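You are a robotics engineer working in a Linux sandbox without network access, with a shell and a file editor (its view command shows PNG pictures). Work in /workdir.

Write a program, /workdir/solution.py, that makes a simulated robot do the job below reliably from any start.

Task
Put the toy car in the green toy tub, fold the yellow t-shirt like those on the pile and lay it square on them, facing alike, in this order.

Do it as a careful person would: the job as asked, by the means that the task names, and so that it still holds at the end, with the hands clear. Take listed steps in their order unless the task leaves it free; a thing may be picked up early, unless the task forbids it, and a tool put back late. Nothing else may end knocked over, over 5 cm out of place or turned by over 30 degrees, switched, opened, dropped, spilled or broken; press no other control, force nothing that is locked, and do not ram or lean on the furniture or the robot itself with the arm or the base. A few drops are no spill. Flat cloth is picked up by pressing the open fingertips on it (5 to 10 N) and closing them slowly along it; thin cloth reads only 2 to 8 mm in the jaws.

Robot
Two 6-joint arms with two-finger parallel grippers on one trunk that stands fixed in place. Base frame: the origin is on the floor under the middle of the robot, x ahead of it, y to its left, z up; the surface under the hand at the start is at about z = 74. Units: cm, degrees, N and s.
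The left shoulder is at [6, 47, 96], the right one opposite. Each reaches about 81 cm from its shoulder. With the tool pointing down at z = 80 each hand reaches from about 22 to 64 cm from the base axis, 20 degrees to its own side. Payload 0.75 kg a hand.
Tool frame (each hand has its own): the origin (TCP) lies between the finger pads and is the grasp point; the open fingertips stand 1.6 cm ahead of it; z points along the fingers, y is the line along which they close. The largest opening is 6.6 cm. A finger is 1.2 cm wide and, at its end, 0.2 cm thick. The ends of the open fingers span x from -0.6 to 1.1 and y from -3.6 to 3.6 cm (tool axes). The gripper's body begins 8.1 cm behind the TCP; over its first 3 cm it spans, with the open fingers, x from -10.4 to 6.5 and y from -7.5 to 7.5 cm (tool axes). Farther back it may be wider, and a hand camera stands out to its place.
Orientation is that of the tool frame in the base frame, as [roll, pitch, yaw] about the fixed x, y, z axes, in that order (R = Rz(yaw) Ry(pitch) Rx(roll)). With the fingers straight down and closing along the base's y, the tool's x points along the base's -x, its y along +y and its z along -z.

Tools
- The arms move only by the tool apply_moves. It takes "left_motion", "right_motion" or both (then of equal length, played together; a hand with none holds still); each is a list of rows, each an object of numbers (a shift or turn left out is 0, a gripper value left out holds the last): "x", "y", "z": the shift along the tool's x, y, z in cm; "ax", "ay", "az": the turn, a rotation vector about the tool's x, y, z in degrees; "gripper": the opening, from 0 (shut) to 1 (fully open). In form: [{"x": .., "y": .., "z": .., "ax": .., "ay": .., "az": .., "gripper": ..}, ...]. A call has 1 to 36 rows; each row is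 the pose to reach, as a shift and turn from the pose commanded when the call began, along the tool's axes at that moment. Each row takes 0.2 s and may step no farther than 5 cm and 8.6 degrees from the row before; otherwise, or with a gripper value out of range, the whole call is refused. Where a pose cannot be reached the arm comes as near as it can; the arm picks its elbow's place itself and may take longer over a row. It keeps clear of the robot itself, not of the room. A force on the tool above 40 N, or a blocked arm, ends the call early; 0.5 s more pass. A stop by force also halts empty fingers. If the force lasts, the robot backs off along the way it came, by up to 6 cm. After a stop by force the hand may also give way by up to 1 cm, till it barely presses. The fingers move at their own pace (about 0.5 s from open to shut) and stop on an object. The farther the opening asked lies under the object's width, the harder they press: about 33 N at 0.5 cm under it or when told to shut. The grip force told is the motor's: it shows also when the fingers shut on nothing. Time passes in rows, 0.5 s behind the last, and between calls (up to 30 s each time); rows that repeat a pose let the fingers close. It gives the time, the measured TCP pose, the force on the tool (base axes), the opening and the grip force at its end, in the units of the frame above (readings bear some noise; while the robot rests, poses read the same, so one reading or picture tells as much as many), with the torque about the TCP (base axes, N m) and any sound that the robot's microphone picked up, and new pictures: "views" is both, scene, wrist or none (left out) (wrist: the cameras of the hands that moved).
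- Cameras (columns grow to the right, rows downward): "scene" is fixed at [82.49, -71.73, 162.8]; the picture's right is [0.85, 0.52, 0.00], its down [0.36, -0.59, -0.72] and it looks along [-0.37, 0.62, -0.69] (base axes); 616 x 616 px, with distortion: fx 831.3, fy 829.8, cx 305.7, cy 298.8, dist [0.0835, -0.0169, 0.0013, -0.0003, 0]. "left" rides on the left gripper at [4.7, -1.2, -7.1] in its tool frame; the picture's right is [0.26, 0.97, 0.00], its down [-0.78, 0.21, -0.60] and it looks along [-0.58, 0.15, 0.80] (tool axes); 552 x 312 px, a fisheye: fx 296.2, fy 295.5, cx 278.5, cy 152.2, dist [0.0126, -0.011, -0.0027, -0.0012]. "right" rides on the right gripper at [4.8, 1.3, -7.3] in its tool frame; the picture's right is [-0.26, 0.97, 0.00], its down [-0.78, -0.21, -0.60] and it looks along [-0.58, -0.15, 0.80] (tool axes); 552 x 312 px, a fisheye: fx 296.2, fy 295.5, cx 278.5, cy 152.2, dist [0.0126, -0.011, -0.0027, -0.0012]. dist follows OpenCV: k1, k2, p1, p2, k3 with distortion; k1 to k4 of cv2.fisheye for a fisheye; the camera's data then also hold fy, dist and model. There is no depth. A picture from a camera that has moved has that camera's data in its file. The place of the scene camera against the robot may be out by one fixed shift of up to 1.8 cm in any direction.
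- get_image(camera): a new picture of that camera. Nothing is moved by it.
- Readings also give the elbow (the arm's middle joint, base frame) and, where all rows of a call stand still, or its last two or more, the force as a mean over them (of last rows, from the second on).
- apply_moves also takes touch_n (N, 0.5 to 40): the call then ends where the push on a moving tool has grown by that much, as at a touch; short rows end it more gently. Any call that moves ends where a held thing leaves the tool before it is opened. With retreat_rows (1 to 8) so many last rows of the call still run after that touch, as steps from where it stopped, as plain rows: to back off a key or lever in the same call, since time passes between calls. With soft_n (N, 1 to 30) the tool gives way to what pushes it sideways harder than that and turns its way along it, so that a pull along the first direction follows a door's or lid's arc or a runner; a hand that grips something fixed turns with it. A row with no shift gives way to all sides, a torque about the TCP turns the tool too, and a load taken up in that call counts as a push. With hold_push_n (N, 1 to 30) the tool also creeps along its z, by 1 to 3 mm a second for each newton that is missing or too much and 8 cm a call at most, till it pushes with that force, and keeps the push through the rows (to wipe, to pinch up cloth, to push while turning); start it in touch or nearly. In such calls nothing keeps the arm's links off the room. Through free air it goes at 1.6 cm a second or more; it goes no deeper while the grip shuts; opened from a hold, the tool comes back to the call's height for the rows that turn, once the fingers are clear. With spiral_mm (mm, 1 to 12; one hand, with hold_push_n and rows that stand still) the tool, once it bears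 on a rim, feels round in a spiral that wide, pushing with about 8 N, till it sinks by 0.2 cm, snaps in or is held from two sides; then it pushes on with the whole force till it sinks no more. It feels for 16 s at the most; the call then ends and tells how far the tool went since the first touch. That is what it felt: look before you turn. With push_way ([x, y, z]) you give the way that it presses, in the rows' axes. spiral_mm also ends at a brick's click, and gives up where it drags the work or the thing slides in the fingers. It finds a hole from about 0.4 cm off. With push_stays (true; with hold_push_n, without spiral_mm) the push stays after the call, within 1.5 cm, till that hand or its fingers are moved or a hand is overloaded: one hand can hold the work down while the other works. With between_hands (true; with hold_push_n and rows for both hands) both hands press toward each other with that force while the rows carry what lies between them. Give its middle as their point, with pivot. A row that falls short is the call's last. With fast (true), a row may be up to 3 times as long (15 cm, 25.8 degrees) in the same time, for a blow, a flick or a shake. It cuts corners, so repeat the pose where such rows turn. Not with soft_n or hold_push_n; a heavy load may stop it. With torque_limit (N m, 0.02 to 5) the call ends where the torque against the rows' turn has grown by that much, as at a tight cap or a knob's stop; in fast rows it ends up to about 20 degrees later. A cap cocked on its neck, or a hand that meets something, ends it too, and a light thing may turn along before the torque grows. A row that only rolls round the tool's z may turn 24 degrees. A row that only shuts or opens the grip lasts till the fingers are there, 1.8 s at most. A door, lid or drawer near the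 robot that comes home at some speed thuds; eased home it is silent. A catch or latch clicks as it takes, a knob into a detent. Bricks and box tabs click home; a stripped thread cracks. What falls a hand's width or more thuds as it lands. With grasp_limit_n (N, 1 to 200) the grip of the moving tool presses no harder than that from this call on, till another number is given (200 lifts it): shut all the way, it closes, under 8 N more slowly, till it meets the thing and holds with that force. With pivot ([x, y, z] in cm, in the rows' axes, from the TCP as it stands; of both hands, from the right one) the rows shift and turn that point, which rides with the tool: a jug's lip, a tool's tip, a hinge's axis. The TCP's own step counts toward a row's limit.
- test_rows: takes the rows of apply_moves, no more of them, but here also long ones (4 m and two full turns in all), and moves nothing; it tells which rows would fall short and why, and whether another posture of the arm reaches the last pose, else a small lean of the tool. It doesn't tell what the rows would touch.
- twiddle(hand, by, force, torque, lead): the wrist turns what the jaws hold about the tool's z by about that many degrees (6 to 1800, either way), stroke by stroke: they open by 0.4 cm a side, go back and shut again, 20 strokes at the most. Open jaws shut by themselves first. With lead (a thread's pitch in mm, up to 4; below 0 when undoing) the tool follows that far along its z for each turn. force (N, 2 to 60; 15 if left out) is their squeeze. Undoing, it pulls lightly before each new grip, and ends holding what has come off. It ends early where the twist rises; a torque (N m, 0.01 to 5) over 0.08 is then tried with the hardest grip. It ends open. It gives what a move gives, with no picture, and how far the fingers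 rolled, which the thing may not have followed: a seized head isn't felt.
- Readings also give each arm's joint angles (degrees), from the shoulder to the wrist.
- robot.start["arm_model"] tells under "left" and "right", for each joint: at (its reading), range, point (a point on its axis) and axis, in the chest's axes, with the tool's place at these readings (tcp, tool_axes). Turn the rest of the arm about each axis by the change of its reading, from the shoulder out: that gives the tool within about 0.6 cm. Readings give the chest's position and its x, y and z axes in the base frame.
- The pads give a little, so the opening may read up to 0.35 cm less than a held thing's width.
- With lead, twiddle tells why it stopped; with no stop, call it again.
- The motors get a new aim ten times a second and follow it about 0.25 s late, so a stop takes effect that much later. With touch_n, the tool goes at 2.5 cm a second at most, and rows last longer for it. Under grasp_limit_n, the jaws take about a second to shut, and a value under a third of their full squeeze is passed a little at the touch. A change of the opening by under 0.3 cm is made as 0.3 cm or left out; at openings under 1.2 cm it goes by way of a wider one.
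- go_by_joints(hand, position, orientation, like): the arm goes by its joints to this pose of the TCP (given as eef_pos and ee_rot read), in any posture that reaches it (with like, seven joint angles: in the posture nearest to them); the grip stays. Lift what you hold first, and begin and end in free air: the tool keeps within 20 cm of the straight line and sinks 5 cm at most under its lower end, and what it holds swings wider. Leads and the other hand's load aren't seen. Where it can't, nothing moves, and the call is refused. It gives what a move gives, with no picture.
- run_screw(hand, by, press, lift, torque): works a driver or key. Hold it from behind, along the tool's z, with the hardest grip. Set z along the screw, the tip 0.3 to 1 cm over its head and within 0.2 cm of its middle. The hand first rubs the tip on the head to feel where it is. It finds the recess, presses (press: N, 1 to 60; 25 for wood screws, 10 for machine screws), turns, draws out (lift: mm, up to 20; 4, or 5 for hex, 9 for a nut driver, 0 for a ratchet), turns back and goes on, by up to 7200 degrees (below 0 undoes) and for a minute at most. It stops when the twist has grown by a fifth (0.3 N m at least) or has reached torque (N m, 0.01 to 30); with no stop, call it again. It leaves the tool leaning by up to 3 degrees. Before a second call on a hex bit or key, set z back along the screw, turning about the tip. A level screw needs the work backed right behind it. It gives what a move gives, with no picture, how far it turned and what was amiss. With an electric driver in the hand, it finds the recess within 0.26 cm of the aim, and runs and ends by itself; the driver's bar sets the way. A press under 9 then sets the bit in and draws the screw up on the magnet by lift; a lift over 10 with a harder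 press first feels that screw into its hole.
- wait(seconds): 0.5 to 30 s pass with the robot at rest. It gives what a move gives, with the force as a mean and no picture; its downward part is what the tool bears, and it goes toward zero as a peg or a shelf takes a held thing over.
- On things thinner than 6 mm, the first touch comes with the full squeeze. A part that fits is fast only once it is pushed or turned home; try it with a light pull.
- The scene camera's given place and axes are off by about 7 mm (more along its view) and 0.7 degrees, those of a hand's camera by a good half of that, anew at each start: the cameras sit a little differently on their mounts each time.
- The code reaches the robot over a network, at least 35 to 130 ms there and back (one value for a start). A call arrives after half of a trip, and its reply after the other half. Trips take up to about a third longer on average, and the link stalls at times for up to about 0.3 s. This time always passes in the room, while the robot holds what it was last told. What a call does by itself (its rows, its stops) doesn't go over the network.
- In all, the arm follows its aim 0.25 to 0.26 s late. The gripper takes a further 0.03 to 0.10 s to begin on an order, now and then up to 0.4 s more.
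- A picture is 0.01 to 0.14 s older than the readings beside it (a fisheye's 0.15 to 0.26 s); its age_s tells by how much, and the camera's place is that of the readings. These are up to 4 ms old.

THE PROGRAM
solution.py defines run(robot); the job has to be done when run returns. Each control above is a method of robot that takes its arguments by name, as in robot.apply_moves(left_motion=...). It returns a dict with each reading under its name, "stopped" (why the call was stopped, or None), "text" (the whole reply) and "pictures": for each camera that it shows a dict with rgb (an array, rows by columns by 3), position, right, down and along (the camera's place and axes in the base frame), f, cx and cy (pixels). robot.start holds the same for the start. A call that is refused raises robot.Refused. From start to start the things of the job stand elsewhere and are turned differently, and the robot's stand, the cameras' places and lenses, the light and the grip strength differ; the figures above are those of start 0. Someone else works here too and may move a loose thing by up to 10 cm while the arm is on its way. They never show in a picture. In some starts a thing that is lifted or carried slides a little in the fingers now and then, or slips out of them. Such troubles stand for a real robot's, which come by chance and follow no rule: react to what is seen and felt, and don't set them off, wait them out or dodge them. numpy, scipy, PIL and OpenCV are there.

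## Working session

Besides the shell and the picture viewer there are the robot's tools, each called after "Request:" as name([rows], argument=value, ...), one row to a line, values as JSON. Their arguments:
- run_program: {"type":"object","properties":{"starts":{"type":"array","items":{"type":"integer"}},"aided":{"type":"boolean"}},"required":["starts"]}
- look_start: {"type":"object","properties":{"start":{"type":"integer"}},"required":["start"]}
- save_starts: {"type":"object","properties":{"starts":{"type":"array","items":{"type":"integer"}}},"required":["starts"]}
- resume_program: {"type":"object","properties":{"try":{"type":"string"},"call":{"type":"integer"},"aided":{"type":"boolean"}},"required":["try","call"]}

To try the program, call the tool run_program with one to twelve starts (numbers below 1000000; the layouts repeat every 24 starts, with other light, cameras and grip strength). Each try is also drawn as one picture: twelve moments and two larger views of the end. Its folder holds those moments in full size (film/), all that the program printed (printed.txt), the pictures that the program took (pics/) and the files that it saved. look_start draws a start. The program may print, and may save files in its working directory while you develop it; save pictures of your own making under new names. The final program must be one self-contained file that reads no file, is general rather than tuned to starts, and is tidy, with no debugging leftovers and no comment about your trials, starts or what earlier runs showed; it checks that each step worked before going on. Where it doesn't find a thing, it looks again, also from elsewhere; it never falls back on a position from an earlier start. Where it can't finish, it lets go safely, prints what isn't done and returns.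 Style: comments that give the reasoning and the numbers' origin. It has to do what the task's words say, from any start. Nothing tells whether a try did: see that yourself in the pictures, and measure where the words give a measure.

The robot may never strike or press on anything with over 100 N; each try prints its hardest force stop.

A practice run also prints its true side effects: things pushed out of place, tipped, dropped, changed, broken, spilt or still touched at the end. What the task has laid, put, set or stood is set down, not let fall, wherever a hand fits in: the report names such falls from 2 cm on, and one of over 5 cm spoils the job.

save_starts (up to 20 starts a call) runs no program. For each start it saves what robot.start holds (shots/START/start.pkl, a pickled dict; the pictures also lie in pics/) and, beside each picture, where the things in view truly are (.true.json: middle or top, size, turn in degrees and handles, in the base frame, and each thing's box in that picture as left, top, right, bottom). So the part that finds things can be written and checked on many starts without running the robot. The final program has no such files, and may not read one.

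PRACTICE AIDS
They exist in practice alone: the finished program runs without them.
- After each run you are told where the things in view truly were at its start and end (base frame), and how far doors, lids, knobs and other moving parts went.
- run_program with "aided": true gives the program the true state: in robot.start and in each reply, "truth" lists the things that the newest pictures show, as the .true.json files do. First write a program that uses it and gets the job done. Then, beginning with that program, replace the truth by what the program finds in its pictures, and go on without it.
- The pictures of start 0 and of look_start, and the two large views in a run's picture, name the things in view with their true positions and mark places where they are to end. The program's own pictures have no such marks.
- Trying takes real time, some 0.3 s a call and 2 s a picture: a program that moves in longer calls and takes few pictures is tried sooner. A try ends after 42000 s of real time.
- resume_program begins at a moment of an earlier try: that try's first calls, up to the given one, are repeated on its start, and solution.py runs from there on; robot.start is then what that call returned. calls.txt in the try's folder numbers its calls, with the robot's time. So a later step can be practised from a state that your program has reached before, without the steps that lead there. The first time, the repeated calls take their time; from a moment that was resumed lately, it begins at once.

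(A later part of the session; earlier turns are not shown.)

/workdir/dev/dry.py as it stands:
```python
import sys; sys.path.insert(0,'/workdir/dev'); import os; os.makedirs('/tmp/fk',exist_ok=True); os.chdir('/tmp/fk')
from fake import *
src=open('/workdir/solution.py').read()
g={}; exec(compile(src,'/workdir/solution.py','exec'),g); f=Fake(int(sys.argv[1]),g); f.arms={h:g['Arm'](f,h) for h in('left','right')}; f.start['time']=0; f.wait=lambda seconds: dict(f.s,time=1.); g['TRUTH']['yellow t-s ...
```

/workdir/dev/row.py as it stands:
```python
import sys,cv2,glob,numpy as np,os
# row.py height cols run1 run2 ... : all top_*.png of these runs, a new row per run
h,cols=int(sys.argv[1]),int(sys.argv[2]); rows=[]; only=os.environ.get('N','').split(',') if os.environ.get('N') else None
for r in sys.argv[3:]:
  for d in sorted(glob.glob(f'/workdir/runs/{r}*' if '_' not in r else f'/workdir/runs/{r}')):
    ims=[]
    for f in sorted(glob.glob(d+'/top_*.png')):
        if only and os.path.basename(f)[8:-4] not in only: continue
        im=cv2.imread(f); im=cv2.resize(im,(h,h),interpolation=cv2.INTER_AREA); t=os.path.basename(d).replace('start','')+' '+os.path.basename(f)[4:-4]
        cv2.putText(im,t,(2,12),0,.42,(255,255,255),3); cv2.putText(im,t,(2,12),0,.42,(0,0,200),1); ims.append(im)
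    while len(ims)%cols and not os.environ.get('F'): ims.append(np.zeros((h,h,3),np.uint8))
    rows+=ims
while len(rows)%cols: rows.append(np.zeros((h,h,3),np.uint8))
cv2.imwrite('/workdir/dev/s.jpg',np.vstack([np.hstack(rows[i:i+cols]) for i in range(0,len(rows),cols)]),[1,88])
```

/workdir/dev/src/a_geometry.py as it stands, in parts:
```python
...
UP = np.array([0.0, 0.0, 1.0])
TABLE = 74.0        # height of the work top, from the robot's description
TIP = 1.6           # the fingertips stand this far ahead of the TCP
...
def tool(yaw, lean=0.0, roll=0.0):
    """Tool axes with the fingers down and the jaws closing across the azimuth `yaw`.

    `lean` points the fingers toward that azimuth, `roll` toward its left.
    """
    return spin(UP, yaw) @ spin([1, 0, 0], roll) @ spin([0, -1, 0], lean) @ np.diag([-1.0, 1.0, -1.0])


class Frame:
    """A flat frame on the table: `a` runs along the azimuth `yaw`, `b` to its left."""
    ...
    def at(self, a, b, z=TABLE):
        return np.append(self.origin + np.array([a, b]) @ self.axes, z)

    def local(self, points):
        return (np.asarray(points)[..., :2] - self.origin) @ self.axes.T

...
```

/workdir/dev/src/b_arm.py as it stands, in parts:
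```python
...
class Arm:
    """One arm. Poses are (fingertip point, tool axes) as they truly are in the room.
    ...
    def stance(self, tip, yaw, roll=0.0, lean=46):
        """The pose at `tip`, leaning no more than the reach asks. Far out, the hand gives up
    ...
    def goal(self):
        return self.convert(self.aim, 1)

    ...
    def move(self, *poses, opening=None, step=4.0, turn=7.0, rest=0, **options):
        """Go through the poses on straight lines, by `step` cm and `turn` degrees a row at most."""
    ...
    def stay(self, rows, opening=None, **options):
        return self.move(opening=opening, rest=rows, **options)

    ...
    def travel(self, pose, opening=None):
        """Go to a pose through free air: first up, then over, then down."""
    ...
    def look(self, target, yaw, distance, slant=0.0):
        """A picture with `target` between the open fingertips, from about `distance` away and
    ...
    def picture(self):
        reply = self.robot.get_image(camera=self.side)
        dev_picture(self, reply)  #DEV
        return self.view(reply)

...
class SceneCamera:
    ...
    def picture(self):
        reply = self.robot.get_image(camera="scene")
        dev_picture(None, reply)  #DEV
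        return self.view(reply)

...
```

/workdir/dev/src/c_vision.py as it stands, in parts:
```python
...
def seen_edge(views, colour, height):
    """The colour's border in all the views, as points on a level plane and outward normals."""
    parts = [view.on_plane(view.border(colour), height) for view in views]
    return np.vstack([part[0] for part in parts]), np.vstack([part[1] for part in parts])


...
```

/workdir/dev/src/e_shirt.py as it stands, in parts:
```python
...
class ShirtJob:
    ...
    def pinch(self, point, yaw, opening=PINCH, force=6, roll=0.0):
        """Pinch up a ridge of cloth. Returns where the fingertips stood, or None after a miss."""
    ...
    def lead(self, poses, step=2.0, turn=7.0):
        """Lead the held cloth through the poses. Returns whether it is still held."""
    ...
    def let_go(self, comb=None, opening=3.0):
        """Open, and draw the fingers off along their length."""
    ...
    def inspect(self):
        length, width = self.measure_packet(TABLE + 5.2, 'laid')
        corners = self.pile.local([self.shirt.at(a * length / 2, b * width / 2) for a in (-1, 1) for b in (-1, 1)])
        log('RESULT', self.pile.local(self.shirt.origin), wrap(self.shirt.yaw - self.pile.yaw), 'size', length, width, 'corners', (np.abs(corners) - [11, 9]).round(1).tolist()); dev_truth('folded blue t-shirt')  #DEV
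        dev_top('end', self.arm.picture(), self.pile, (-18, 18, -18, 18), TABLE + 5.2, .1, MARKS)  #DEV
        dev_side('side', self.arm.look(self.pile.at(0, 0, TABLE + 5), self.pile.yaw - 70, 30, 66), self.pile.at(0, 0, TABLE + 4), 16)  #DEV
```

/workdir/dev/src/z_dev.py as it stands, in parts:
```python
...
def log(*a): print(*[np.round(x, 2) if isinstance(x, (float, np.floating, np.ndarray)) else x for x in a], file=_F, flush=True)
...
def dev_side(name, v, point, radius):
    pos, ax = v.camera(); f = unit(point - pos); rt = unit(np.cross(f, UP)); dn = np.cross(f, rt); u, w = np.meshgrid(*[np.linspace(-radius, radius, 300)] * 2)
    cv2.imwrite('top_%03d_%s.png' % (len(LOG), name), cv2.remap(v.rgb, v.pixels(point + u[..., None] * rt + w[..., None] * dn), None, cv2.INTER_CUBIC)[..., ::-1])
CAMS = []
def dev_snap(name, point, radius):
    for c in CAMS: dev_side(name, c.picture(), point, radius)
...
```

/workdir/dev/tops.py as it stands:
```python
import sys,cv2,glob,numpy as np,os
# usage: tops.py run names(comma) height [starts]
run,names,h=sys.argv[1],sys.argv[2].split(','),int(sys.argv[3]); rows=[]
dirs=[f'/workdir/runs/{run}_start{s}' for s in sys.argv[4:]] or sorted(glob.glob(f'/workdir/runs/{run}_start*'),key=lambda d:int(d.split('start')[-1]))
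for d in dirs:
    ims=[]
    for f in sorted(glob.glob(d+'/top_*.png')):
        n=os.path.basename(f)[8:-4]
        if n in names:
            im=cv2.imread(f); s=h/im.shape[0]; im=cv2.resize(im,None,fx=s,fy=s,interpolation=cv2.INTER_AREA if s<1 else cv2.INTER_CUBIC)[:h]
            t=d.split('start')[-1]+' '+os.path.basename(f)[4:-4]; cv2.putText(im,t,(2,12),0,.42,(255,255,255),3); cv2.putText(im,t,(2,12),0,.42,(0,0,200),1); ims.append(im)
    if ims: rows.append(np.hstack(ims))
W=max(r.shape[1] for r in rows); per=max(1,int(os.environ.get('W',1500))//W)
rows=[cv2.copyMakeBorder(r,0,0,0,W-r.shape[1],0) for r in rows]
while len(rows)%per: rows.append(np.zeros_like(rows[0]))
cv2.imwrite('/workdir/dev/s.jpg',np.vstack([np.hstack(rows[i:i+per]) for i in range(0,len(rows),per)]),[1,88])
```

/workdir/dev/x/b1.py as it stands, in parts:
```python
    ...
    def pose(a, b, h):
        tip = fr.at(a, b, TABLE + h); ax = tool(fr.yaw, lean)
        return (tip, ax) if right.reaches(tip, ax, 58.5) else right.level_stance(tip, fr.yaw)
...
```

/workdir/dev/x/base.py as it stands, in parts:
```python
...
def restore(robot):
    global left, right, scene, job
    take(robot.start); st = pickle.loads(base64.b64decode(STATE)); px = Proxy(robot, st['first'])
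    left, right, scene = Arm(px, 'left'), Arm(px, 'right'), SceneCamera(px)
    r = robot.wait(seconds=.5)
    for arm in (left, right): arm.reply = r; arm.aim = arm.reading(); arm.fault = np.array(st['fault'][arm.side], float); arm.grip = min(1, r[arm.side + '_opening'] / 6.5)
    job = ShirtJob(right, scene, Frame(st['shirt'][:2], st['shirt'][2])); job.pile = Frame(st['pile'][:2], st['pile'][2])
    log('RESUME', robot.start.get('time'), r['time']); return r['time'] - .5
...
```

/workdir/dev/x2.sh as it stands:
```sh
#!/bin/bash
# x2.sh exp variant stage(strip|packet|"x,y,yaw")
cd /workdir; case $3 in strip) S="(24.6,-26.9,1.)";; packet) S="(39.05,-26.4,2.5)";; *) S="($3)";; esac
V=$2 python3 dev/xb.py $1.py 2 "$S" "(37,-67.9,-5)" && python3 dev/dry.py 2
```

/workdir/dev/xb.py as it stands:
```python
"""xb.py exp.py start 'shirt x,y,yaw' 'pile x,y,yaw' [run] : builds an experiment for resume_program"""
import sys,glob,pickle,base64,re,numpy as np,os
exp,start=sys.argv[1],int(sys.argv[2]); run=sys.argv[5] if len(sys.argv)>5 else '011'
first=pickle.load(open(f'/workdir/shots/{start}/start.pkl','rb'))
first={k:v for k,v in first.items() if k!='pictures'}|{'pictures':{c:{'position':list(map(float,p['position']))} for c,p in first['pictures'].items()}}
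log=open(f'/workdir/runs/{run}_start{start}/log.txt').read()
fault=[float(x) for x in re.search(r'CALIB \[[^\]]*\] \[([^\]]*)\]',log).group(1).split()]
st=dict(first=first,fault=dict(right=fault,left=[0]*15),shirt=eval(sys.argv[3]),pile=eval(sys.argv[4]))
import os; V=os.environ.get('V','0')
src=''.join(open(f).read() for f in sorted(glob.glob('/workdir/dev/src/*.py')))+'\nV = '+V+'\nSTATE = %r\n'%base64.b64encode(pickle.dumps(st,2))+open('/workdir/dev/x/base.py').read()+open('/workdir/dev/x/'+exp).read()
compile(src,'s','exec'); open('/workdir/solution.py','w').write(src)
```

View /workdir/dev/s.jpg

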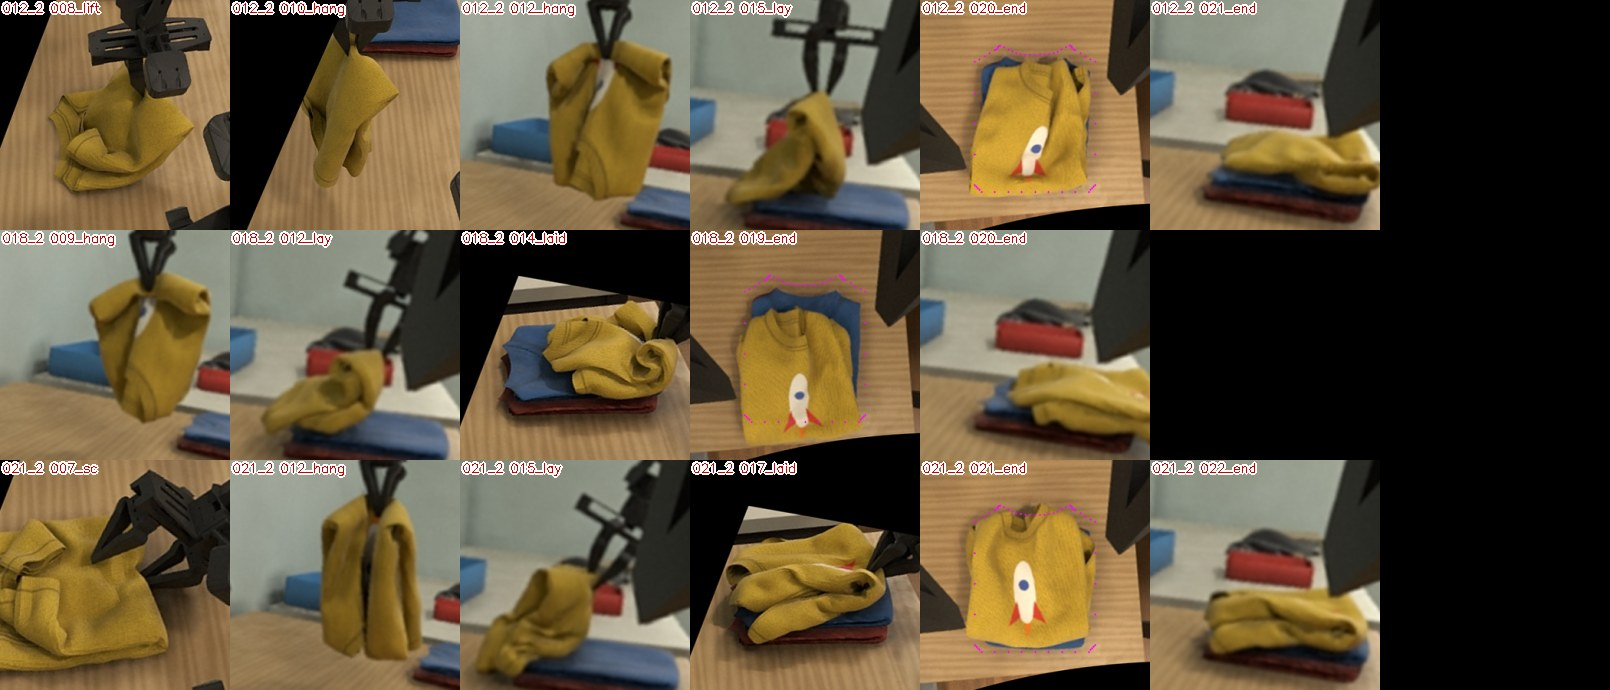

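```bash
cd /workdir && cat > dev/x/p3.py <<'E'

def run(robot):
    restore(robot); log('VARIANT', V); CAMS.append(scene); job.pile = pile = Frame([36.35, -68.03], -5.64); packet, arm = job.shirt, right
    Q = dict(ga=0, gb=2.3, gt=16, gf=7, r=55, be=-7.5, ze=7.5, back=0, ow=4, mode='along', z1=10, z2=11.5, z3=10, gw=6.6, tamp=0); Q.update(V)
    start = job.pinch(packet.at(Q['ga'], 19.44 / 2 - Q['gb'], TABLE + 1.5), packet.yaw, Q['gw'], Q['gf'], -Q['gt'])
    a, b = pile.local(start); r = Q['r']
    marks = [(b, 3, 0), (b - 4, 8, 30), (b - 12, Q['z1'], 55), (6, Q['z2'], 55), (-1, max(Q['z3'], Q['ze']), (55 + r) / 2), (Q['be'], Q['ze'], r), (Q['be'] + Q['back'] + .01, Q['ze'], r)]
    way = [arm.stance(pile.at(a + (Q['ga'] - a) * min(1, k / 3), b, TABLE + z), pile.yaw, roll, 8) for k, (b, z, roll) in enumerate(marks)]
    job.lead(way, step=1.5); dev_side('own', arm.picture(), pile.at(0, -5, 80), 14); dev_snap('w', pile.at(0, 0, 81), 17)
    log('END off', pile.local(arm.pose()[0]), arm.pose()[0][2] - TABLE)
    if Q['mode'] == 'along': job.let_go(None, Q['ow'])
    else:
        tip, axes = arm.goal(); low = -np.sign(axes[2, 1]) * axes[:, 1] * (Q['ow'] - .7) / 2
        if Q['mode'] == 'keep':   # lower finger stays, then up
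            arm.move((tip - low, axes), opening=Q['ow'], step=1.2, rest=2); tip = tip - low
            arm.move((tip + 6 * UP - 1.5 * pile.left, axes), step=2)
        else:
            arm.stay(3, opening=Q['ow']); arm.move((tip + 6 * UP, axes), step=2)
    job.shirt = pile; job.inspect()
    if Q['tamp']:
        e = seen_edge([arm.look(pile.at(0, 0, TABLE + 5), pile.yaw, 44, 5)], 'yellow', TABLE + 5.2)[0]; L = pile.local(e); a, b = L[L[:, 1].argmin()]; log('PEAK', a, b)
        P0 = lambda b, z: arm.stance(pile.at(a, b, TABLE + z), pile.yaw + 90)
        arm.travel(P0(b - 2, 10), opening=3); arm.move(P0(b - 2, 4.6), P0(-8.5, 4.8), P0(-10, 5), P0(-10.5, 11), step=1); job.shirt = pile; job.inspect()
E
dev/x2.sh p3 "dict(be=-8.5,back=2.5,mode='keep',tamp=1)" 38.69,-42.32,-5.64
```

```text
dry 51
```

Request:
resume_program(try="024_start2", call=119, aided=true)

```text
start 2: the program ran to its end; ended at 277 s after 26 calls; force stops 0; side effects: none; picture: runs/033_start2/film.png
truly, at the start (base frame, cm): toy car middle [34.1, 5.4, 76.2], turned 75.0 degrees; toy tub top [47.3, 14.6, 74.4], turned -100.0 degrees; yellow t-shirt middle [49.2, -24.7, 74.2], its own corners (two of the hem, then the upper outer ends) [[28.9, -44.7, 74.2], [23.8, -11.8, 74.2], [56.7, 2.0, 74.3], [64.5, -47.9, 74.3]], the middle of its top edge [69.2, -21.6, 74.2], 100% lying open; green toy tub middle [47.3, 14.6, 76.2], turned -100.0 degrees
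truly, at the end (base frame, cm): toy car middle [47.4, 14.5, 76.6], turned 80.0 degrees; toy tub top [47.3, 14.6, 74.4], turned -100.0 degrees; yellow t-shirt middle [35.9, -67.3, 79.7], its own corners (two of the hem, then the upper outer ends) [[46.6, -61.3, 78.4], [38.2, -74.5, 78.3], [39.9, -65.2, 79.1], [40.5, -68.6, 79.9]], the middle of its top edge [46.1, -66.7, 78.3], 26% lying open; folded blue t-shirt middle [37.0, -66.6, 77.1], turned -95.0 degrees; folded red t-shirt middle [38.0, -67.7, 75.0], turned -99.0 degrees; green toy tub middle [47.3, 14.6, 76.2], turned -100.0 degrees
```

```bash
cd /workdir && dev/x2.sh p3 "dict(be=-6.5,ze=9.5,r=20,mode='up',ow=5)" 38.69,-42.32,-5.64
```

```text
dry 25
```

Request:
resume_program(try="024_start2", call=119, aided=true)

```text
start 2: the program ran to its end; ended at 255 s after 16 calls; force stops 0; side effects: none; picture: runs/034_start2/film.png
truly, at the start (base frame, cm): toy car middle [34.1, 5.4, 76.2], turned 75.0 degrees; toy tub top [47.3, 14.6, 74.4], turned -100.0 degrees; yellow t-shirt middle [49.2, -24.7, 74.2], its own corners (two of the hem, then the upper outer ends) [[28.9, -44.7, 74.2], [23.8, -11.8, 74.2], [56.7, 2.0, 74.3], [64.5, -47.9, 74.3]], the middle of its top edge [69.2, -21.6, 74.2], 100% lying open; green toy tub middle [47.3, 14.6, 76.2], turned -100.0 degrees
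truly, at the end (base frame, cm): toy car middle [47.4, 14.5, 76.6], turned 80.0 degrees; toy tub top [47.3, 14.6, 74.4], turned -100.0 degrees; yellow t-shirt middle [35.7, -67.2, 79.7], its own corners (two of the hem, then the upper outer ends) [[47.1, -62.0, 78.3], [38.4, -73.6, 78.3], [39.8, -65.6, 79.1], [39.9, -69.2, 79.7]], the middle of its top edge [45.8, -67.4, 78.3], 27% lying open; folded blue t-shirt middle [37.0, -67.7, 77.1], turned -96.0 degrees; folded red t-shirt middle [38.0, -68.0, 75.0], turned -99.0 degrees; green toy tub middle [47.3, 14.6, 76.2], turned -100.0 degrees
```

```bash
cd /workdir && dev/x2.sh p3 "dict(be=-7,ze=8.5,gb=0.8,gt=10,mode='keep')" 38.69,-42.32,-5.64
```

```text
  !! reach right 18 [3] [ 37. -75.  91.] [ 55.  35. 118. -50.]
dry 26
```

Request:
resume_program(try="024_start2", call=119, aided=true)

```text
start 2: the program ran to its end; ended at 255 s after 16 calls; force stops 0; side effects: none; picture: runs/035_start2/film.png
truly, at the start (base frame, cm): toy car middle [34.1, 5.4, 76.2], turned 75.0 degrees; toy tub top [47.3, 14.6, 74.4], turned -100.0 degrees; yellow t-shirt middle [49.2, -24.7, 74.2], its own corners (two of the hem, then the upper outer ends) [[28.9, -44.7, 74.2], [23.8, -11.8, 74.2], [56.7, 2.0, 74.3], [64.5, -47.9, 74.3]], the middle of its top edge [69.2, -21.6, 74.2], 100% lying open; green toy tub middle [47.3, 14.6, 76.2], turned -100.0 degrees
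truly, at the end (base frame, cm): toy car middle [47.4, 14.5, 76.6], turned 80.0 degrees; toy tub top [47.3, 14.6, 74.4], turned -100.0 degrees; yellow t-shirt middle [36.1, -66.3, 79.7], its own corners (two of the hem, then the upper outer ends) [[46.3, -60.2, 78.3], [38.6, -71.7, 78.3], [40.4, -64.6, 79.2], [40.3, -68.3, 80.0]], the middle of its top edge [45.9, -66.4, 78.3], 27% lying open; folded blue t-shirt middle [37.0, -67.7, 77.1], turned -96.0 degrees; folded red t-shirt middle [38.0, -68.0, 75.0], turned -99.0 degrees; green toy tub middle [47.3, 14.6, 76.2], turned -100.0 degrees
```

```bash
cd /workdir; grep -h "VARIANT\|RESULT\|PINCH\|END off\|PEAK\|TRUTH yellow" runs/03[345]_start2/log.txt | cut -c1-200; N=own,w,end,side python3 dev/row.py 260 6 033_start2 034_start2 035_start2
```

```text
VARIANT {'be': -8.5, 'back': 2.5, 'mode': 'keep', 'tamp': 1}
PINCH off [ 0.04 -0.06 -0.91] 0.7 26.7
END off [ 0.17 -5.41] 6.62
  TRUTH yellow t-shirt {'centre': [35.9, -68.5, 79.7], 'corners': [[26.6, -77.2, 79.8], [44.9, -77.5, 79.1], [46.1, -59.5, 79.9], [27.5, -58.6, 79.9]], 'top_z': 82.1, 'own_corners': [[46.7, -62.7, 78.
RESULT [-0.12 -1.63] 4.0 size 20.75 21.73 corners [[-1.3, 4.2], [0.2, -0.5], [-0.0, 2.7], [-1.5, 0.9]]
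PEAK 2.15 -12.48
  TRUTH yellow t-shirt {'centre': [35.9, -67.3, 79.7], 'corners': [[27.2, -57.7, 79.9], [26.9, -76.3, 79.8], [45.1, -76.1, 79.3], [45.8, -58.1, 79.9]], 'top_z': 82.6, 'own_corners': [[46.6, -61.3, 78.
RESULT [-0.15  0.  ] 4.5 size 20.84 20.86 corners [[-1.3, 2.2], [0.4, 0.6], [0.1, 0.6], [-1.6, 2.2]]
VARIANT {'be': -6.5, 'ze': 9.5, 'r': 20, 'mode': 'up', 'ow': 5}
PINCH off [ 0.15 -0.11 -0.87] 0.81 22.3
END off [ 0.09 -5.36] 8.5
  TRUTH yellow t-shirt {'centre': [35.7, -67.2, 79.7], 'corners': [[26.2, -75.3, 79.8], [44.8, -76.0, 80.1], [46.3, -58.7, 79.2], [28.0, -56.9, 79.5]], 'top_z': 82.8, 'own_corners': [[47.1, -62.0, 78.
RESULT [-0.35 -0.18] -0.5 size 20.45 21.93 corners [[-0.3, 2.1], [-0.5, 1.9], [-1.2, 2.2], [-1.0, 1.7]]
VARIANT {'be': -7, 'ze': 8.5, 'gb': 0.8, 'gt': 10, 'mode': 'keep'}
PINCH off [ 0.24 -0.21 -0.81] 0.81 33.3
END off [ 0.37 -6.02] 8.28
  TRUTH yellow t-shirt {'centre': [36.1, -66.3, 79.7], 'corners': [[26.5, -74.3, 80.1], [44.5, -75.4, 78.8], [46.9, -57.8, 79.6], [28.5, -55.8, 78.9]], 'top_z': 82.3, 'own_corners': [[46.3, -60.2, 78.
RESULT [-0.24  0.77] -0.5 size 20.28 21.68 corners [[-0.5, 1.0], [-0.7, 2.7], [-1.2, 1.2], [-1.0, 2.5]]
```

View /workdir/dev/s.jpg

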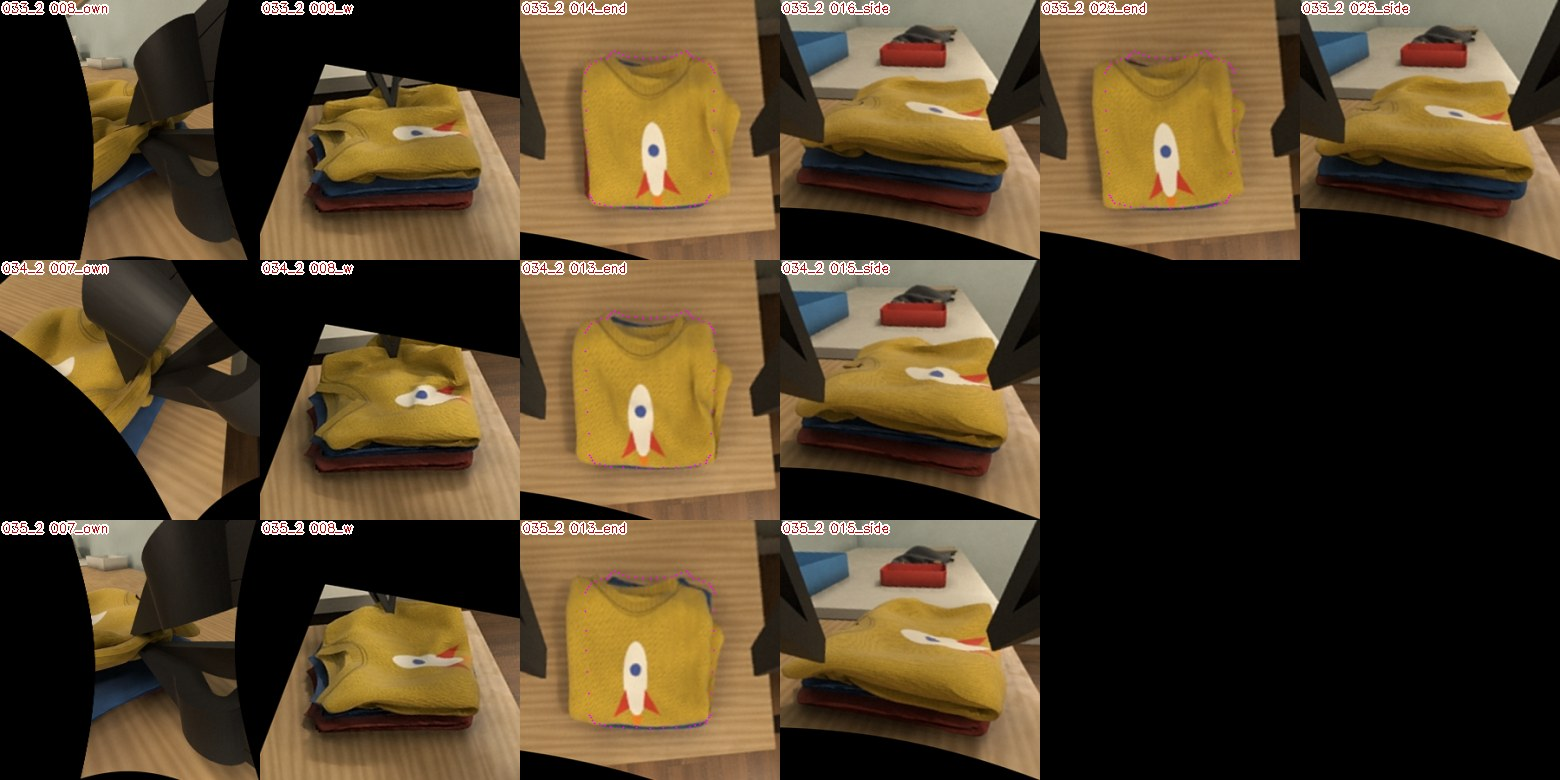

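```bash
cd /workdir
grep -h "REACH" runs/027_start{12,3}/log.txt | cut -c1-200 | head -4
cat dev/src/a_geometry.py dev/src/b_arm.py > solution.py; sed -i '/#DEV$/d' solution.py; cat >> solution.py <<'E'

def run(robot):
    arm = Arm(robot, 'right'); f = open('log.txt', 'w'); shown = 0
    def rows(poses):
        tip, axes = arm.aim; out = []
        for point, turn in poses:
            shift = axes.T @ (point - tip) - TIP * (axes.T @ turn[:, 2] - UP)
            out.append(dict(zip(("x", "y", "z", "ax", "ay", "az", "gripper"), map(float, [*shift, *np.degrees(Rotation.from_matrix(axes.T @ turn).as_rotvec()), 1]))))
        return out
    for y in (-8, -26):
        for yaw, lean, roll in ((5, 0, 0), (5, -20, 0), (5, 15, 0), (95, 0, 0), (95, 0, 20), (-85, 0, 0), (185, 0, 0)):
            for z in (73.5, 77):
                xs = np.arange(32, 16, -1.)
                r = robot.test_rows(right_motion=rows([(np.array([32, y, 88.]), tool(yaw, lean, roll))] + [(np.array([x, y, z]), tool(yaw, lean, roll)) for x in xs]))
                if not shown: print(r.keys(), file=f); shown = 1
                print(y, yaw, lean, roll, z, r['text'][:420].replace('\n', ' | '), file=f, flush=True)
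E
```

```text
70 set_on<pinch r 126.3 [23.6 -7.7 73.7] err [0.5 0.3 1. ] F [1.3, 0.6, 3.2] op 4.5 0.0  REACH
71 set_on<pinch r 127.0 [23.1 -8.  73.7] err [0.9 0.5 1. ] F [-0.1, 0.0, 3.4] op 4.5 0.0  REACH
72 pinch<turn_corner r 128.2 [24.1 -7.5 74.7] err [-0.1 -0.1 -0.2] F [-0.6, -2.6, 1.8] op 0.0 25.5  REACH
76 set_on<pinch r 132.5 [23.6 -7.7 73.7] err [0.1 0.1 1.1] F [0.3, -0.1, 3.2] op 4.46 0.0  REACH
```

Request:
run_program(starts=[12], aided=true)

```text
start 12: the program ran to its end; ended at 1 s after 28 calls; force stops 0; side effects: none; picture: runs/036_start12/film.png
truly, at the start (base frame, cm): toy car middle [36.8, 17.9, 76.2], turned -102.0 degrees; toy tub top [49.9, 28.8, 74.4], turned -71.0 degrees; yellow t-shirt middle [48.1, -13.9, 74.2], its own corners (two of the hem, then the upper outer ends) [[27.2, -33.3, 74.2], [23.1, -0.2, 74.2], [56.4, 12.5, 74.3], [62.6, -37.6, 74.3]], the middle of its top edge [68.2, -11.5, 74.2], 100% lying open; green toy tub middle [49.9, 28.8, 76.2], turned -71.0 degrees; folded blue t-shirt middle [40.0, -51.6, 77.1], turned -111.0 degrees; folded red t-shirt middle [40.9, -51.2, 75.0], turned -114.0 degrees
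truly, at the end (base frame, cm): toy car middle [36.8, 17.9, 76.2], turned -102.0 degrees; toy tub top [49.9, 28.8, 74.4], turned -71.0 degrees; yellow t-shirt middle [48.1, -13.9, 74.2], its own corners (two of the hem, then the upper outer ends) [[27.2, -33.3, 74.2], [23.1, -0.2, 74.2], [56.4, 12.5, 74.3], [62.6, -37.6, 74.3]], the middle of its top edge [68.2, -11.5, 74.2], 100% lying open; green toy tub middle [49.9, 28.8, 76.2], turned -71.0 degrees; folded blue t-shirt middle [40.0, -51.6, 77.1], turned -111.0 degrees; folded red t-shirt middle [40.9, -51.2, 75.0], turned -114.0 degrees
```

```bash
cd /workdir && head -3 runs/036_start12/log.txt; cut -c1-150 runs/036_start12/log.txt | tail -n +4
```

```text
dict_keys(['stopped', 'text', 'right hand would fall short', 'truth', 'pictures'])
-8 5 0 0 73.5 right hand would fall short: row 11, 12, 13, 14, 15, 16, 17 (row 11: the arm would meet the robot's body; short by 0.5 cm and 0.0 degrees; no clear posture reaches the last pose from here)
-8 5 0 0 77 right hand would fall short: row 15, 16, 17 (row 15: the arm would meet the robot's body; short by 1.2 cm and 0.0 degrees; no clear posture reaches the last pose from here)
-8 5 -20 0 73.5 right hand would fall short: row 16, 17 (row 16: the arm would meet the robot's body; short by 0.3 cm and 0.0 degrees; no clear postur
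-8 5 -20 0 77 right hand would fall short: row 16, 17 (row 16: the arm would meet the robot's body; short by 0.6 cm and 0.0 degrees; no clear posture 
-8 5 15 0 73.5 right hand would fall short: row 9, 10, 11, 12, 13, 14, 15, 16, 17 (row 9: the arm would meet the robot's body; short by 1.3 cm and 0.0
-8 5 15 0 77 right hand would fall short: row 12, 13, 14, 15, 16, 17 (row 12: the arm would meet the robot's body; short by 0.4 cm and 0.0 degrees; no
-8 95 0 0 73.5 right hand would fall short: row 10, 11, 12, 13, 14, 15, 16, 17 (row 10: the arm would meet the robot's body; short by 1.1 cm and 0.0 d
-8 95 0 0 77 right hand would fall short: row 11, 12, 13, 14, 15, 16, 17 (row 11: the arm would meet the robot's body; short by 0.5 cm and 0.0 degrees
-8 95 0 20 73.5 right hand would fall short: row 14, 15, 16, 17 (row 14: the arm would meet the robot's body; short by 1.2 cm and 0.0 degrees; no clea
-8 95 0 20 77 right hand would fall short: row 14, 15, 16, 17 (row 14: the arm would meet the robot's body; short by 1.2 cm and 0.0 degrees; no clear 
-8 -85 0 0 73.5 right hand would fall short: row 10, 11, 12, 13, 14, 15, 16, 17 (row 10: the arm would meet the robot's body; short by 1.1 cm and 0.0 
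-8 -85 0 0 77 right hand would fall short: row 11, 12, 13, 14, 15, 16, 17 (row 11: the arm would meet the robot's body; short by 0.4 cm and 0.0 degree
-8 185 0 0 73.5 right hand would fall short: row 1, 2, 3, 4, 5, 6, 7, 8, 9, 10, 11, 12, 13, 14, 15, 16, 17 (row 1: joint 6 at its end (1 is at the sho
-8 185 0 0 77 right hand would fall short: row 1, 2, 3, 4, 5, 6, 7, 8, 9, 10, 11, 12, 13, 14, 15, 16, 17 (row 1: joint 6 at its end (1 is at the shoul
-26 5 0 0 73.5 right hand would fall short: row 11, 12, 13, 14, 15, 16, 17 (row 11: the arm would meet the robot's body; short by 0.7 cm and 0.0 degre
-26 5 0 0 77 right hand would fall short: row 14, 15, 16, 17 (row 14: the arm would meet the robot's body; short by 0.5 cm and 0.0 degrees; no clear p
-26 5 -20 0 73.5 right hand would fall short: row 16, 17 (row 16: the arm would meet the robot's body; short by 0.3 cm and 0.0 degrees; no clear postu
-26 5 -20 0 77 right hand would fall short: row 16, 17 (row 16: the arm would meet the robot's body; short by 0.6 cm and 0.0 degrees; no clear posture
-26 5 15 0 73.5 right hand would fall short: row 9, 10, 11, 12, 13, 14, 15, 16, 17 (row 9: the arm would meet the robot's body; short by 1.3 cm and 0.
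-26 5 15 0 77 right hand would fall short: row 12, 13, 14, 15, 16, 17 (row 12: the arm would meet the robot's body; short by 0.4 cm and 0.0 degrees; n
-26 95 0 0 73.5 right hand would fall short: row 10, 11, 12, 13, 14, 15, 16, 17 (row 10: the arm would meet the robot's body; short by 1.2 cm and 0.0 
-26 95 0 0 77 right hand would fall short: row 11, 12, 13, 14, 15, 16, 17 (row 11: the arm would meet the robot's body; short by 0.5 cm and 0.0 degree
-26 95 0 20 73.5 right hand would fall short: row 14, 15, 16, 17 (row 14: the arm would meet the robot's body; short by 1.2 cm and 0.0 degrees; no cle
-26 95 0 20 77 right hand would fall short: row 14, 15, 16, 17 (row 14: the arm would meet the robot's body; short by 1.2 cm and 0.0 degrees; no clear
-26 -85 0 0 73.5 right hand would fall short: row 10, 11, 12, 13, 14, 15, 16, 17 (row 10: the arm would meet the robot's body; short by 1.1 cm and 0.0
-26 -85 0 0 77 right hand would fall short: row 11, 12, 13, 14, 15, 16, 17 (row 11: the arm would meet the robot's body; short by 0.4 cm and 0.0 degre
-26 185 0 0 73.5 right hand would fall short: row 1, 2, 3, 4, 5, 6, 7, 8, 9, 10, 11, 12, 13, 14, 15, 16, 17 (row 1: joint 6 at its end (1 is at the sh
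-26 185 0 0 77 right hand would fall short: row 1, 2, 3, 4, 5, 6, 7, 8, 9, 10, 11, 12, 13, 14, 15, 16, 17 (row 1: joint 6 at its end (1 is at the shou
```

```bash
cd /workdir
for s in 2 10 13; do echo "== $s"; awk '/^PILE/{exit} /^CALIB/{f=1} f' runs/027_start$s/log.txt | grep -vE "look<|park<|TRUTH local|TRUTH yellow|CALIB" | sed -E 's/ err .* op / op /; s/ +/ /g' | cut -c1-130 | tr '\n' ';' | cut -c1-2600; echo; done
```

```text
== 2
 0.2] [ 26.11 -28.72] 8.73;TUB [47.39 14.17] 80.07; TRUTH green toy tub {'centre': [47.3, 14.6, 76.2], 'yaw': -100.0, 'tilt': 0};CAR [34.24 4.89] 75.38; TRUTH toy car {'centre': [34.1, 5.4, 76.2], 'yaw': 75.0, 'tilt': 0};PLAN cost 0;19 hover<pick_up l 31.1 [34.4 4.7 81.1] op 6.59 0.2 ;car share 0.83 0.09;21 descend<pick_up l 34.3 [34.3 4.8 75.1] op 6.59 0.1 ;22 descend<pick_up l 35.5 [34.3 4.8 74.4] op 6.59 0.1 ;23 pick_up<run l 37.3 [34.3 4.8 74.4] op 2.54 32.7 ;24 withdraw<pick_up l 39.0 [34.4 4.9 84.8] op 2.54 32.5 ;25 hover<deliver l 41.2 [47.5 14.2 82.5] op 2.54 32.9 ;tub share outside 0.0;27 descend<deliver l 44.9 [47.6 14.3 75.5] op 2.54 32.9 stopped in row 14 (left hand): the force on the tool changed by as much as;28 withdraw<deliver l 46.3 [47.4 13.6 84.8] op 2.54 33.2 ;29 hover<deliver l 48.2 [34.4 4.7 82.1] op 2.54 33.2 ;30 descend<deliver l 52.1 [34. 4.7 75.1] op 2.54 32.6 stopped in row 15 (left hand): the force on the tool changed by as much as w;31 deliver<run l 53.5 [34.8 4.6 76.8] op 3.94 0.1 ;32 withdraw<deliver l 54.9 [34.9 4.7 84.8] op 3.94 0.0 ;TUB [47.39 14.15] 80.13; TRUTH green toy tub {'centre': [47.3, 14.6, 76.2], 'yaw': -100.0, 'tilt': 0};CAR [35.09 5.08] 75.96; TRUTH toy car {'centre': [34.9, 5.6, 76.2], 'yaw': 76.0, 'tilt': 0};PLAN cost 0;38 hover<pick_up l 67.8 [35.3 4.9 81.1] op 6.59 0.1 ;car share 0.85 0.09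;40 descend<pick_up l 71.1 [35.1 5.1 75.1] op 6.59 0.1 ;41 descend<pick_up l 72.2 [35.1 5.1 74.5] op 6.59 0.0 ;42 pick_up<run l 74.0 [35.1 5.1 74.5] op 2.54 33.0 ;43 withdraw<pick_up l 75.7 [35.2 5.2 84.8] op 2.54 33.0 ;44 hover<deliver l 77.5 [47.5 14.2 82.5] op 2.54 32.9 ;tub share outside 0.0;46 descend<deliver l 81.1 [47.4 14.1 75.5] op 2.54 32.7 ;47 deliver<run l 82.5 [47.4 14.1 75.5] op 3.94 0.0 ;48 withdraw<deliver l 84.0 [47.5 14.2 84.8] op 3.94 0.0 ;TUB [47.35 14.15] 79.99; TRUTH green toy tub {'centre': [47.3, 14.6, 76.2], 'yaw': -100.0, 'tilt': 0};

== 10
 0.3] [ 36.85 -27.35] 6.12;TUB [53.77 12.54] 84.29; TRUTH green toy tub {'centre': [54.1, 12.2, 76.2], 'yaw': -96.0, 'tilt': 0};CAR [38.54 15.04] 35.54; TRUTH toy car {'centre': [38.5, 15.0, 76.2], 'yaw': -146.0, 'tilt': 0};PLAN cost 8;19 hover<pick_up l 28.6 [38.5 14.8 81.5] op 6.59 0.1 ;car share 0.92 0.08;21 descend<pick_up l 31.8 [38.4 15.3 75.5] op 6.59 0.1 ;22 descend<pick_up l 33.0 [38.4 15.3 74.7] op 6.59 0.1 ;23 pick_up<run l 34.5 [38.4 15.3 74.7] op 2.58 30.5 ;24 withdraw<pick_up l 36.1 [38.4 15.1 85.2] op 2.58 29.6 ;25 hover<deliver l 38.7 [53.8 12.2 82.9] op 2.58 29.5 ;tub share outside 0.0;27 descend<deliver l 42.4 [54. 12.5 75.9] op 2.58 30.2 ;28 descend<deliver l 43.5 [53.9 12.5 75.1] op 2.58 29.9 ;29 deliver<run l 44.9 [53.9 12.5 75.1] op 3.97 0.0 ;30 withdraw<deliver l 46.5 [54. 12.4 85.2] op 3.97 0.0 ;TUB [53.7 12.56] 83.66; TRUTH green toy tub {'centre': [54.1, 12.2, 76.2], 'yaw': -96.0, 'tilt': 0};

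== 13
 0.6] [ 24.82 -26.34] 6.59;TUB [49.59 12.07] 80.91; TRUTH green toy tub {'centre': [49.7, 11.8, 76.2], 'yaw': -99.0, 'tilt': 0};CAR [36.28 13.82] 7.13; TRUTH toy car {'centre': [36.4, 13.4, 76.2], 'yaw': 7.0, 'tilt': 0};PLAN cost 0;19 hover<pick_up l 27.3 [36.4 13.9 81. ] op 6.6 0.1 ;car share 0.89 0.06;21 descend<pick_up l 30.6 [36.4 14.2 75. ] op 6.6 0.0 ;22 descend<pick_up l 31.7 [36.3 14.1 74.3] op 6.6 0.0 ;23 pick_up<run l 33.5 [36.3 14.1 74.3] op 0.0 25.7 ;24 withdraw<pick_up l 35.0 [36.4 14.2 84.7] op 0.0 26.0 ;TUB [49.62 12.05] 80.54; TRUTH green toy tub {'centre': [49.7, 11.8, 76.2], 'yaw': -99.0, 'tilt': 0};CAR [40.25 19.81] 9.46; TRUTH toy car {'centre': [40.2, 19.3, 76.2], 'yaw': 9.0, 'tilt': 0};PLAN cost 0;30 hover<pick_up l 42.9 [40.2 19.8 81. ] op 6.58 0.1 ;car share 0.86 0.07;32 descend<pick_up l 46.3 [40. 20.2 75. ] op 6.58 0.1 ;33 descend<pick_up l 47.2 [40. 20.2 74.7] op 6.58 0.0 ;34 pick_up<run l 49.0 [40. 20.2 74.7] op 2.53 33.3 ;35 withdraw<pick_up l 50.6 [40. 20.2 84.7] op 2.53 33.1 ;36 hover<deliver l 54.0 [49.7 12.1 82.4] op 2.53 32.5 ;tub share outside 0.0;38 descend<deliver l 57.6 [49.7 12. 75.4] op 2.53 33.1 ;39 deliver<run l 59.0 [49.7 12. 75.4] op 3.94 0.0 ;40 withdraw<deliver l 60.4 [49.8 12. 84.7] op 3.94 0.0 ;TUB [49.61 12.03] 80.54; TRUTH green toy tub {'centre': [49.7, 11.8, 76.2], 'yaw': -99.0, 'tilt': 0};
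```

```bash
cd /workdir && awk '/def turn_corner/,/def fold_hem/' dev/src_011/e_shirt.py | grep -v "#DEV" | head -48; python3 - <<'E'
import re,glob
for d in sorted(glob.glob('/workdir/runs/027_start*'),key=lambda d:int(d.split('start')[-1])):
    t=open(d+'/log.txt').read(); Q=eval(re.search(r'PARAMS (.*)',t).group(1))
    pin=re.findall(r'PINCH off \[.*\] (\S+) (\S+)',t)
    for s in(-1,1):
        m=re.search(r'PROFILE %d (.*)'%s,t); sl=re.findall(r'SLEEVE.*prof (.*)',t)
        if m: print(d.split('start')[-1].rjust(2),'RL'[s>0],*[Q[k,s] for k in('ca','cb','cw','da','bf','hk')],'|',sl[s>0][:22] if len(sl)>(s>0) else '', m.group(1).replace(',',''))
    print('     ',[p[0] for p in pin])
E
W=1500 python3 dev/tops.py 027 corner-1,side-1,corner1,side1 185 0 2 3 4 13 14 11 17
```

```text
    def turn_corner(self, side):
        shirt = self.shirt
        for _ in range(3):
            start = self.pinch(shirt.at(P['ca'], side * (SHIRT[-2, 1] - self.MARGIN - self.PINCH / 2)), shirt.yaw)
            if start is not None:
                break
        else:
            raise Unfinished("the hem's corner could not be pinched")
        end = shirt.at(P['ca'], side * P['cb', side], TABLE + 2)
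        self.lead(self.turn_over(start, end, P['ch'], (shirt.yaw, shirt.yaw), side * self.ROLL), step=1.5)
        self.let_go()

    def turn_sleeve(self, side):
        for _ in range(3):
            views = self.look_at(19, 4 if side < 0 else 0), self.look_at(32, side * 15, 38)
            edge = self.track(*views)
            sleeve, share = register(SLEEVES[side], edge, self.shirt)
            low, high = np.abs(SHIRT[3:5])
            cuff = Frame(low + 0.8 * (high - low), azimuth(high - low))
            grasp, inner = cuff.at(0, -self.MARGIN - self.PINCH / 2), cuff.at(0, -self.MARGIN - self.PINCH)
            start = self.pinch(sleeve.at(grasp[0], side * grasp[1]), sleeve.yaw + side * cuff.yaw)
            if start is not None:
                break
        else:
            raise Unfinished("the sleeve could not be pinched")
        end = self.shirt.at(inner[0] + P['da', side], side * (2 * P['bf', side] - inner[1]), TABLE + 2.2)
        yaws = self.shirt.yaw + side * cuff.yaw * np.array([1, -1])
        self.lead(self.turn_over(start, end, P['hk', side] * np.linalg.norm(end - start) / 2, yaws, side * self.ROLL))
        self.let_go()

    def draw_near(self):
        """Slide the shirt to the right until its left cuff is in easy reach, or the pile is near."""
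        arm = self.arm
        for _ in range(3):
            cuff = (self.shirt.at(31, 21) - arm.shoulder)[:2]
            wanted = cuff[1] - np.sqrt(max(66.0 ** 2 - cuff[0] ** 2, 0))
            corners = self.shirt.local([self.pile.at(a, b) for a, b in FOLDED])
            room = -corners[:, 1].max() - PILE.width / 2 - 5
            way = min(wanted, room)
            if way < 2.5:
                return
            self.set_on(self.shirt.at(20.5, 6), self.shirt.yaw + 90, JAWS, P['df'])
            start, (tip, axes) = arm.pose()[0], arm.goal()
            arm.move((tip - (way + 1) * heading(90), axes), step=0.8, **arm.pushing(P['df']))
            slid = arm.pose()[0] - start
            arm.move((arm.pose()[0] + 4 * UP, axes), step=1.5)
            self.shirt = Frame(self.shirt.origin + slid[:2], self.shirt.yaw)
            view = self.look_at(19, 4)
 0 R 3.0 5.2 3.5 -0.94 9.71 0.44 | [9.1, 9.3, 10.1, 11.0, [9.5 9.7 9.9 9.8 9.3 9.2 9.1 8.8 8.8 8.8]
 0 L 6.0 5.77 4.5 -0.71 9.54 0.46 | [8.5, 9.0, 9.4, 11.0,  [8.2 9.0 9.6 10.1 10.4 10.5 10.2 10.2 10.2 10.1]
      ['0.32', '0.32', '0.3', '0.32', '0.65', '0.76']
 1 R 6.0 3.02 4.5 -0.48 9.77 0.5 | [6.9, 7.0, 7.7, 9.0, 1 [7.1 7.1 7.7 8.3 8.9 9.1 9.1 9.0 9.4 9.4]
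 1 L 3.0 4.43 3.5 -0.22 9.76 0.51 | [8.3, 8.6, 9.2, 9.8, 1 [7.9 8.7 9.5 10.0 10.6 10.9 11.0 10.7 10.2 9.6]
      ['0.32', '0.35', '0.36', '0.35', '0.55', '0.34']
 2 R 3.0 5.39 4.5 -0.74 9.61 0.5 | [10.6, 11.5, 12.3, 13. [13.9 15.3 13.3 11.1 9.9 9.4 9.2 9.2 9.5 9.6]
 2 L 6.0 4.53 4.5 0.5 9.44 0.43 | [7.1, 7.8, 8.7, 9.5, 1 [6.5 7.6 8.5 9.2 9.5 9.7 9.6 9.5 9.3 9.0]
      ['0.3', '0.35', '0.32', '0.35', '0.41', '0.68']
 3 R 3.0 4.66 3.5 -0.73 9.7 0.46 | [10.6, 11.0, 11.4, 11. [10.5 10.4 10.1 10.1 10.0 9.7 9.4 9.3 9.5 9.6]
 3 L 3.0 5.07 4.5 -0.77 9.63 0.51 | [11.6, 12.6, 13.2, 13. [10.0 10.0 9.8 9.7 9.8 9.7 9.6 9.3 9.1 8.6]
      ['0.2', '0.35', '0.32', '0.32', '0.0', '0.0', '0.23', '0.32']
 4 R 6.0 3.72 3.5 -0.38 9.27 0.45 | [7.1, 7.4, 7.9, 8.2, 1 [7.2 7.4 7.9 8.1 8.4 8.8 8.9 8.8 8.8 8.8]
 4 L 6.0 5.29 3.5 -0.27 9.6 0.5 | [8.6, 8.8, 9.2, 9.6, 1 [8.1 8.7 9.3 9.7 10.0 10.1 10.0 9.8 9.7 9.4]
      ['0.32', '0.32', '0.34', '0.3', '0.54', '0.42']
 5 R 3.0 5.49 4.5 -0.24 9.24 0.49 | [9.2, 10.5, 11.5, 12.9 [10.8 10.6 10.3 10.0 9.7 9.3 9.3 9.3 9.5 9.6]
 5 L 6.0 5.54 4.5 0.17 9.45 0.44 | [7.2, 7.7, 9.5, 11.4,  [11.1 10.5 9.4 9.5 9.6 10.1 10.2 9.9 9.7 9.3]
      ['0.33', '0.37', '0.33', '0.31', '0.48', '0.33']
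10 R 6.0 3.32 4.5 0.29 9.49 0.49 | [7.5, 7.9, 8.0, 9.3, 1 [7.5 8.0 8.2 8.5 8.5 8.6 8.7 8.8 9.1 9.3]
10 L 3.0 4.75 3.5 -0.33 9.48 0.44 | [nan, 8.4, 8.3, 10.8,  [nan 7.1 7.3 7.8 8.8 9.2 9.1 9.4 9.8 9.8]
      ['0.3', '0.32', '0.7', '0.67', '0.32', '0.34', '0.42', '0.32']
11 R 6.0 3.84 3.5 -0.19 9.67 0.43 | [7.7, 8.0, 8.3, 9.4, 1 [7.5 7.7 7.9 7.7 7.8 8.0 8.2 8.6 8.9 9.2]
11 L 3.0 5.0 3.5 -0.5 9.35 0.5 | [8.4, 8.8, 9.3, 9.7, 1 [8.1 8.6 9.1 9.6 9.8 9.9 9.9 9.6 9.5 8.8]
      ['0.31', '0.34', '0.33', '0.35', '0.72', '0.74']
12 R 3.0 5.21 4.5 -0.05 9.46 0.51 | [nan, 9.8, 10.8, 12.2, [9.3 9.5 9.4 9.5 9.4 9.4 9.3 8.9 8.9 8.7]
      ['0.33', '0.33', '0.0', '0.0', '0.0']
13 R 3.0 5.37 4.5 -0.06 9.7 0.5 | [8.7, 9.6, 10.5, 11.9, [9.1 9.1 9.1 9.1 9.1 9.0 8.9 8.8 8.9 8.8]
13 L 6.0 5.25 4.5 0.28 9.27 0.46 | [8.5, 9.1, 9.5, 10.8,  [8.2 8.9 9.4 9.7 9.8 9.8 9.7 9.3 9.0 8.4]
      ['0.33', '0.58', '0.32', '0.34', '0.46', '0.85']
14 R 3.0 4.59 4.5 -0.71 9.75 0.43 | [8.5, 9.1, 10.2, 11.3, [8.5 9.2 9.5 9.6 9.6 9.3 9.2 8.8 8.7 8.6]
14 L 6.0 4.79 4.5 -0.7 9.7 0.5 | [7.9, 8.3, 8.9, 10.3,  [7.8 8.6 9.3 9.9 10.5 10.7 10.5 10.0 9.9 9.9]
      ['0.31', '0.31', '0.27', '0.31', '0.31', '0.78']
17 R 3.0 3.7 3.5 0.11 9.36 0.43 | [7.8, 8.0, 8.8, 10.4,  [7.7 8.1 8.5 8.8 9.0 9.1 9.0 8.8 8.7 8.6]
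17 L 6.0 5.96 4.5 -0.06 9.47 0.45 | [8.4, 9.1, 9.8, 11.8,  [8.1 9.5 10.3 10.6 10.5 10.3 9.8 9.2 8.5 8.3]
      ['0.32', '0.32', '0.29', '0.29', '0.45', '0.32']
```

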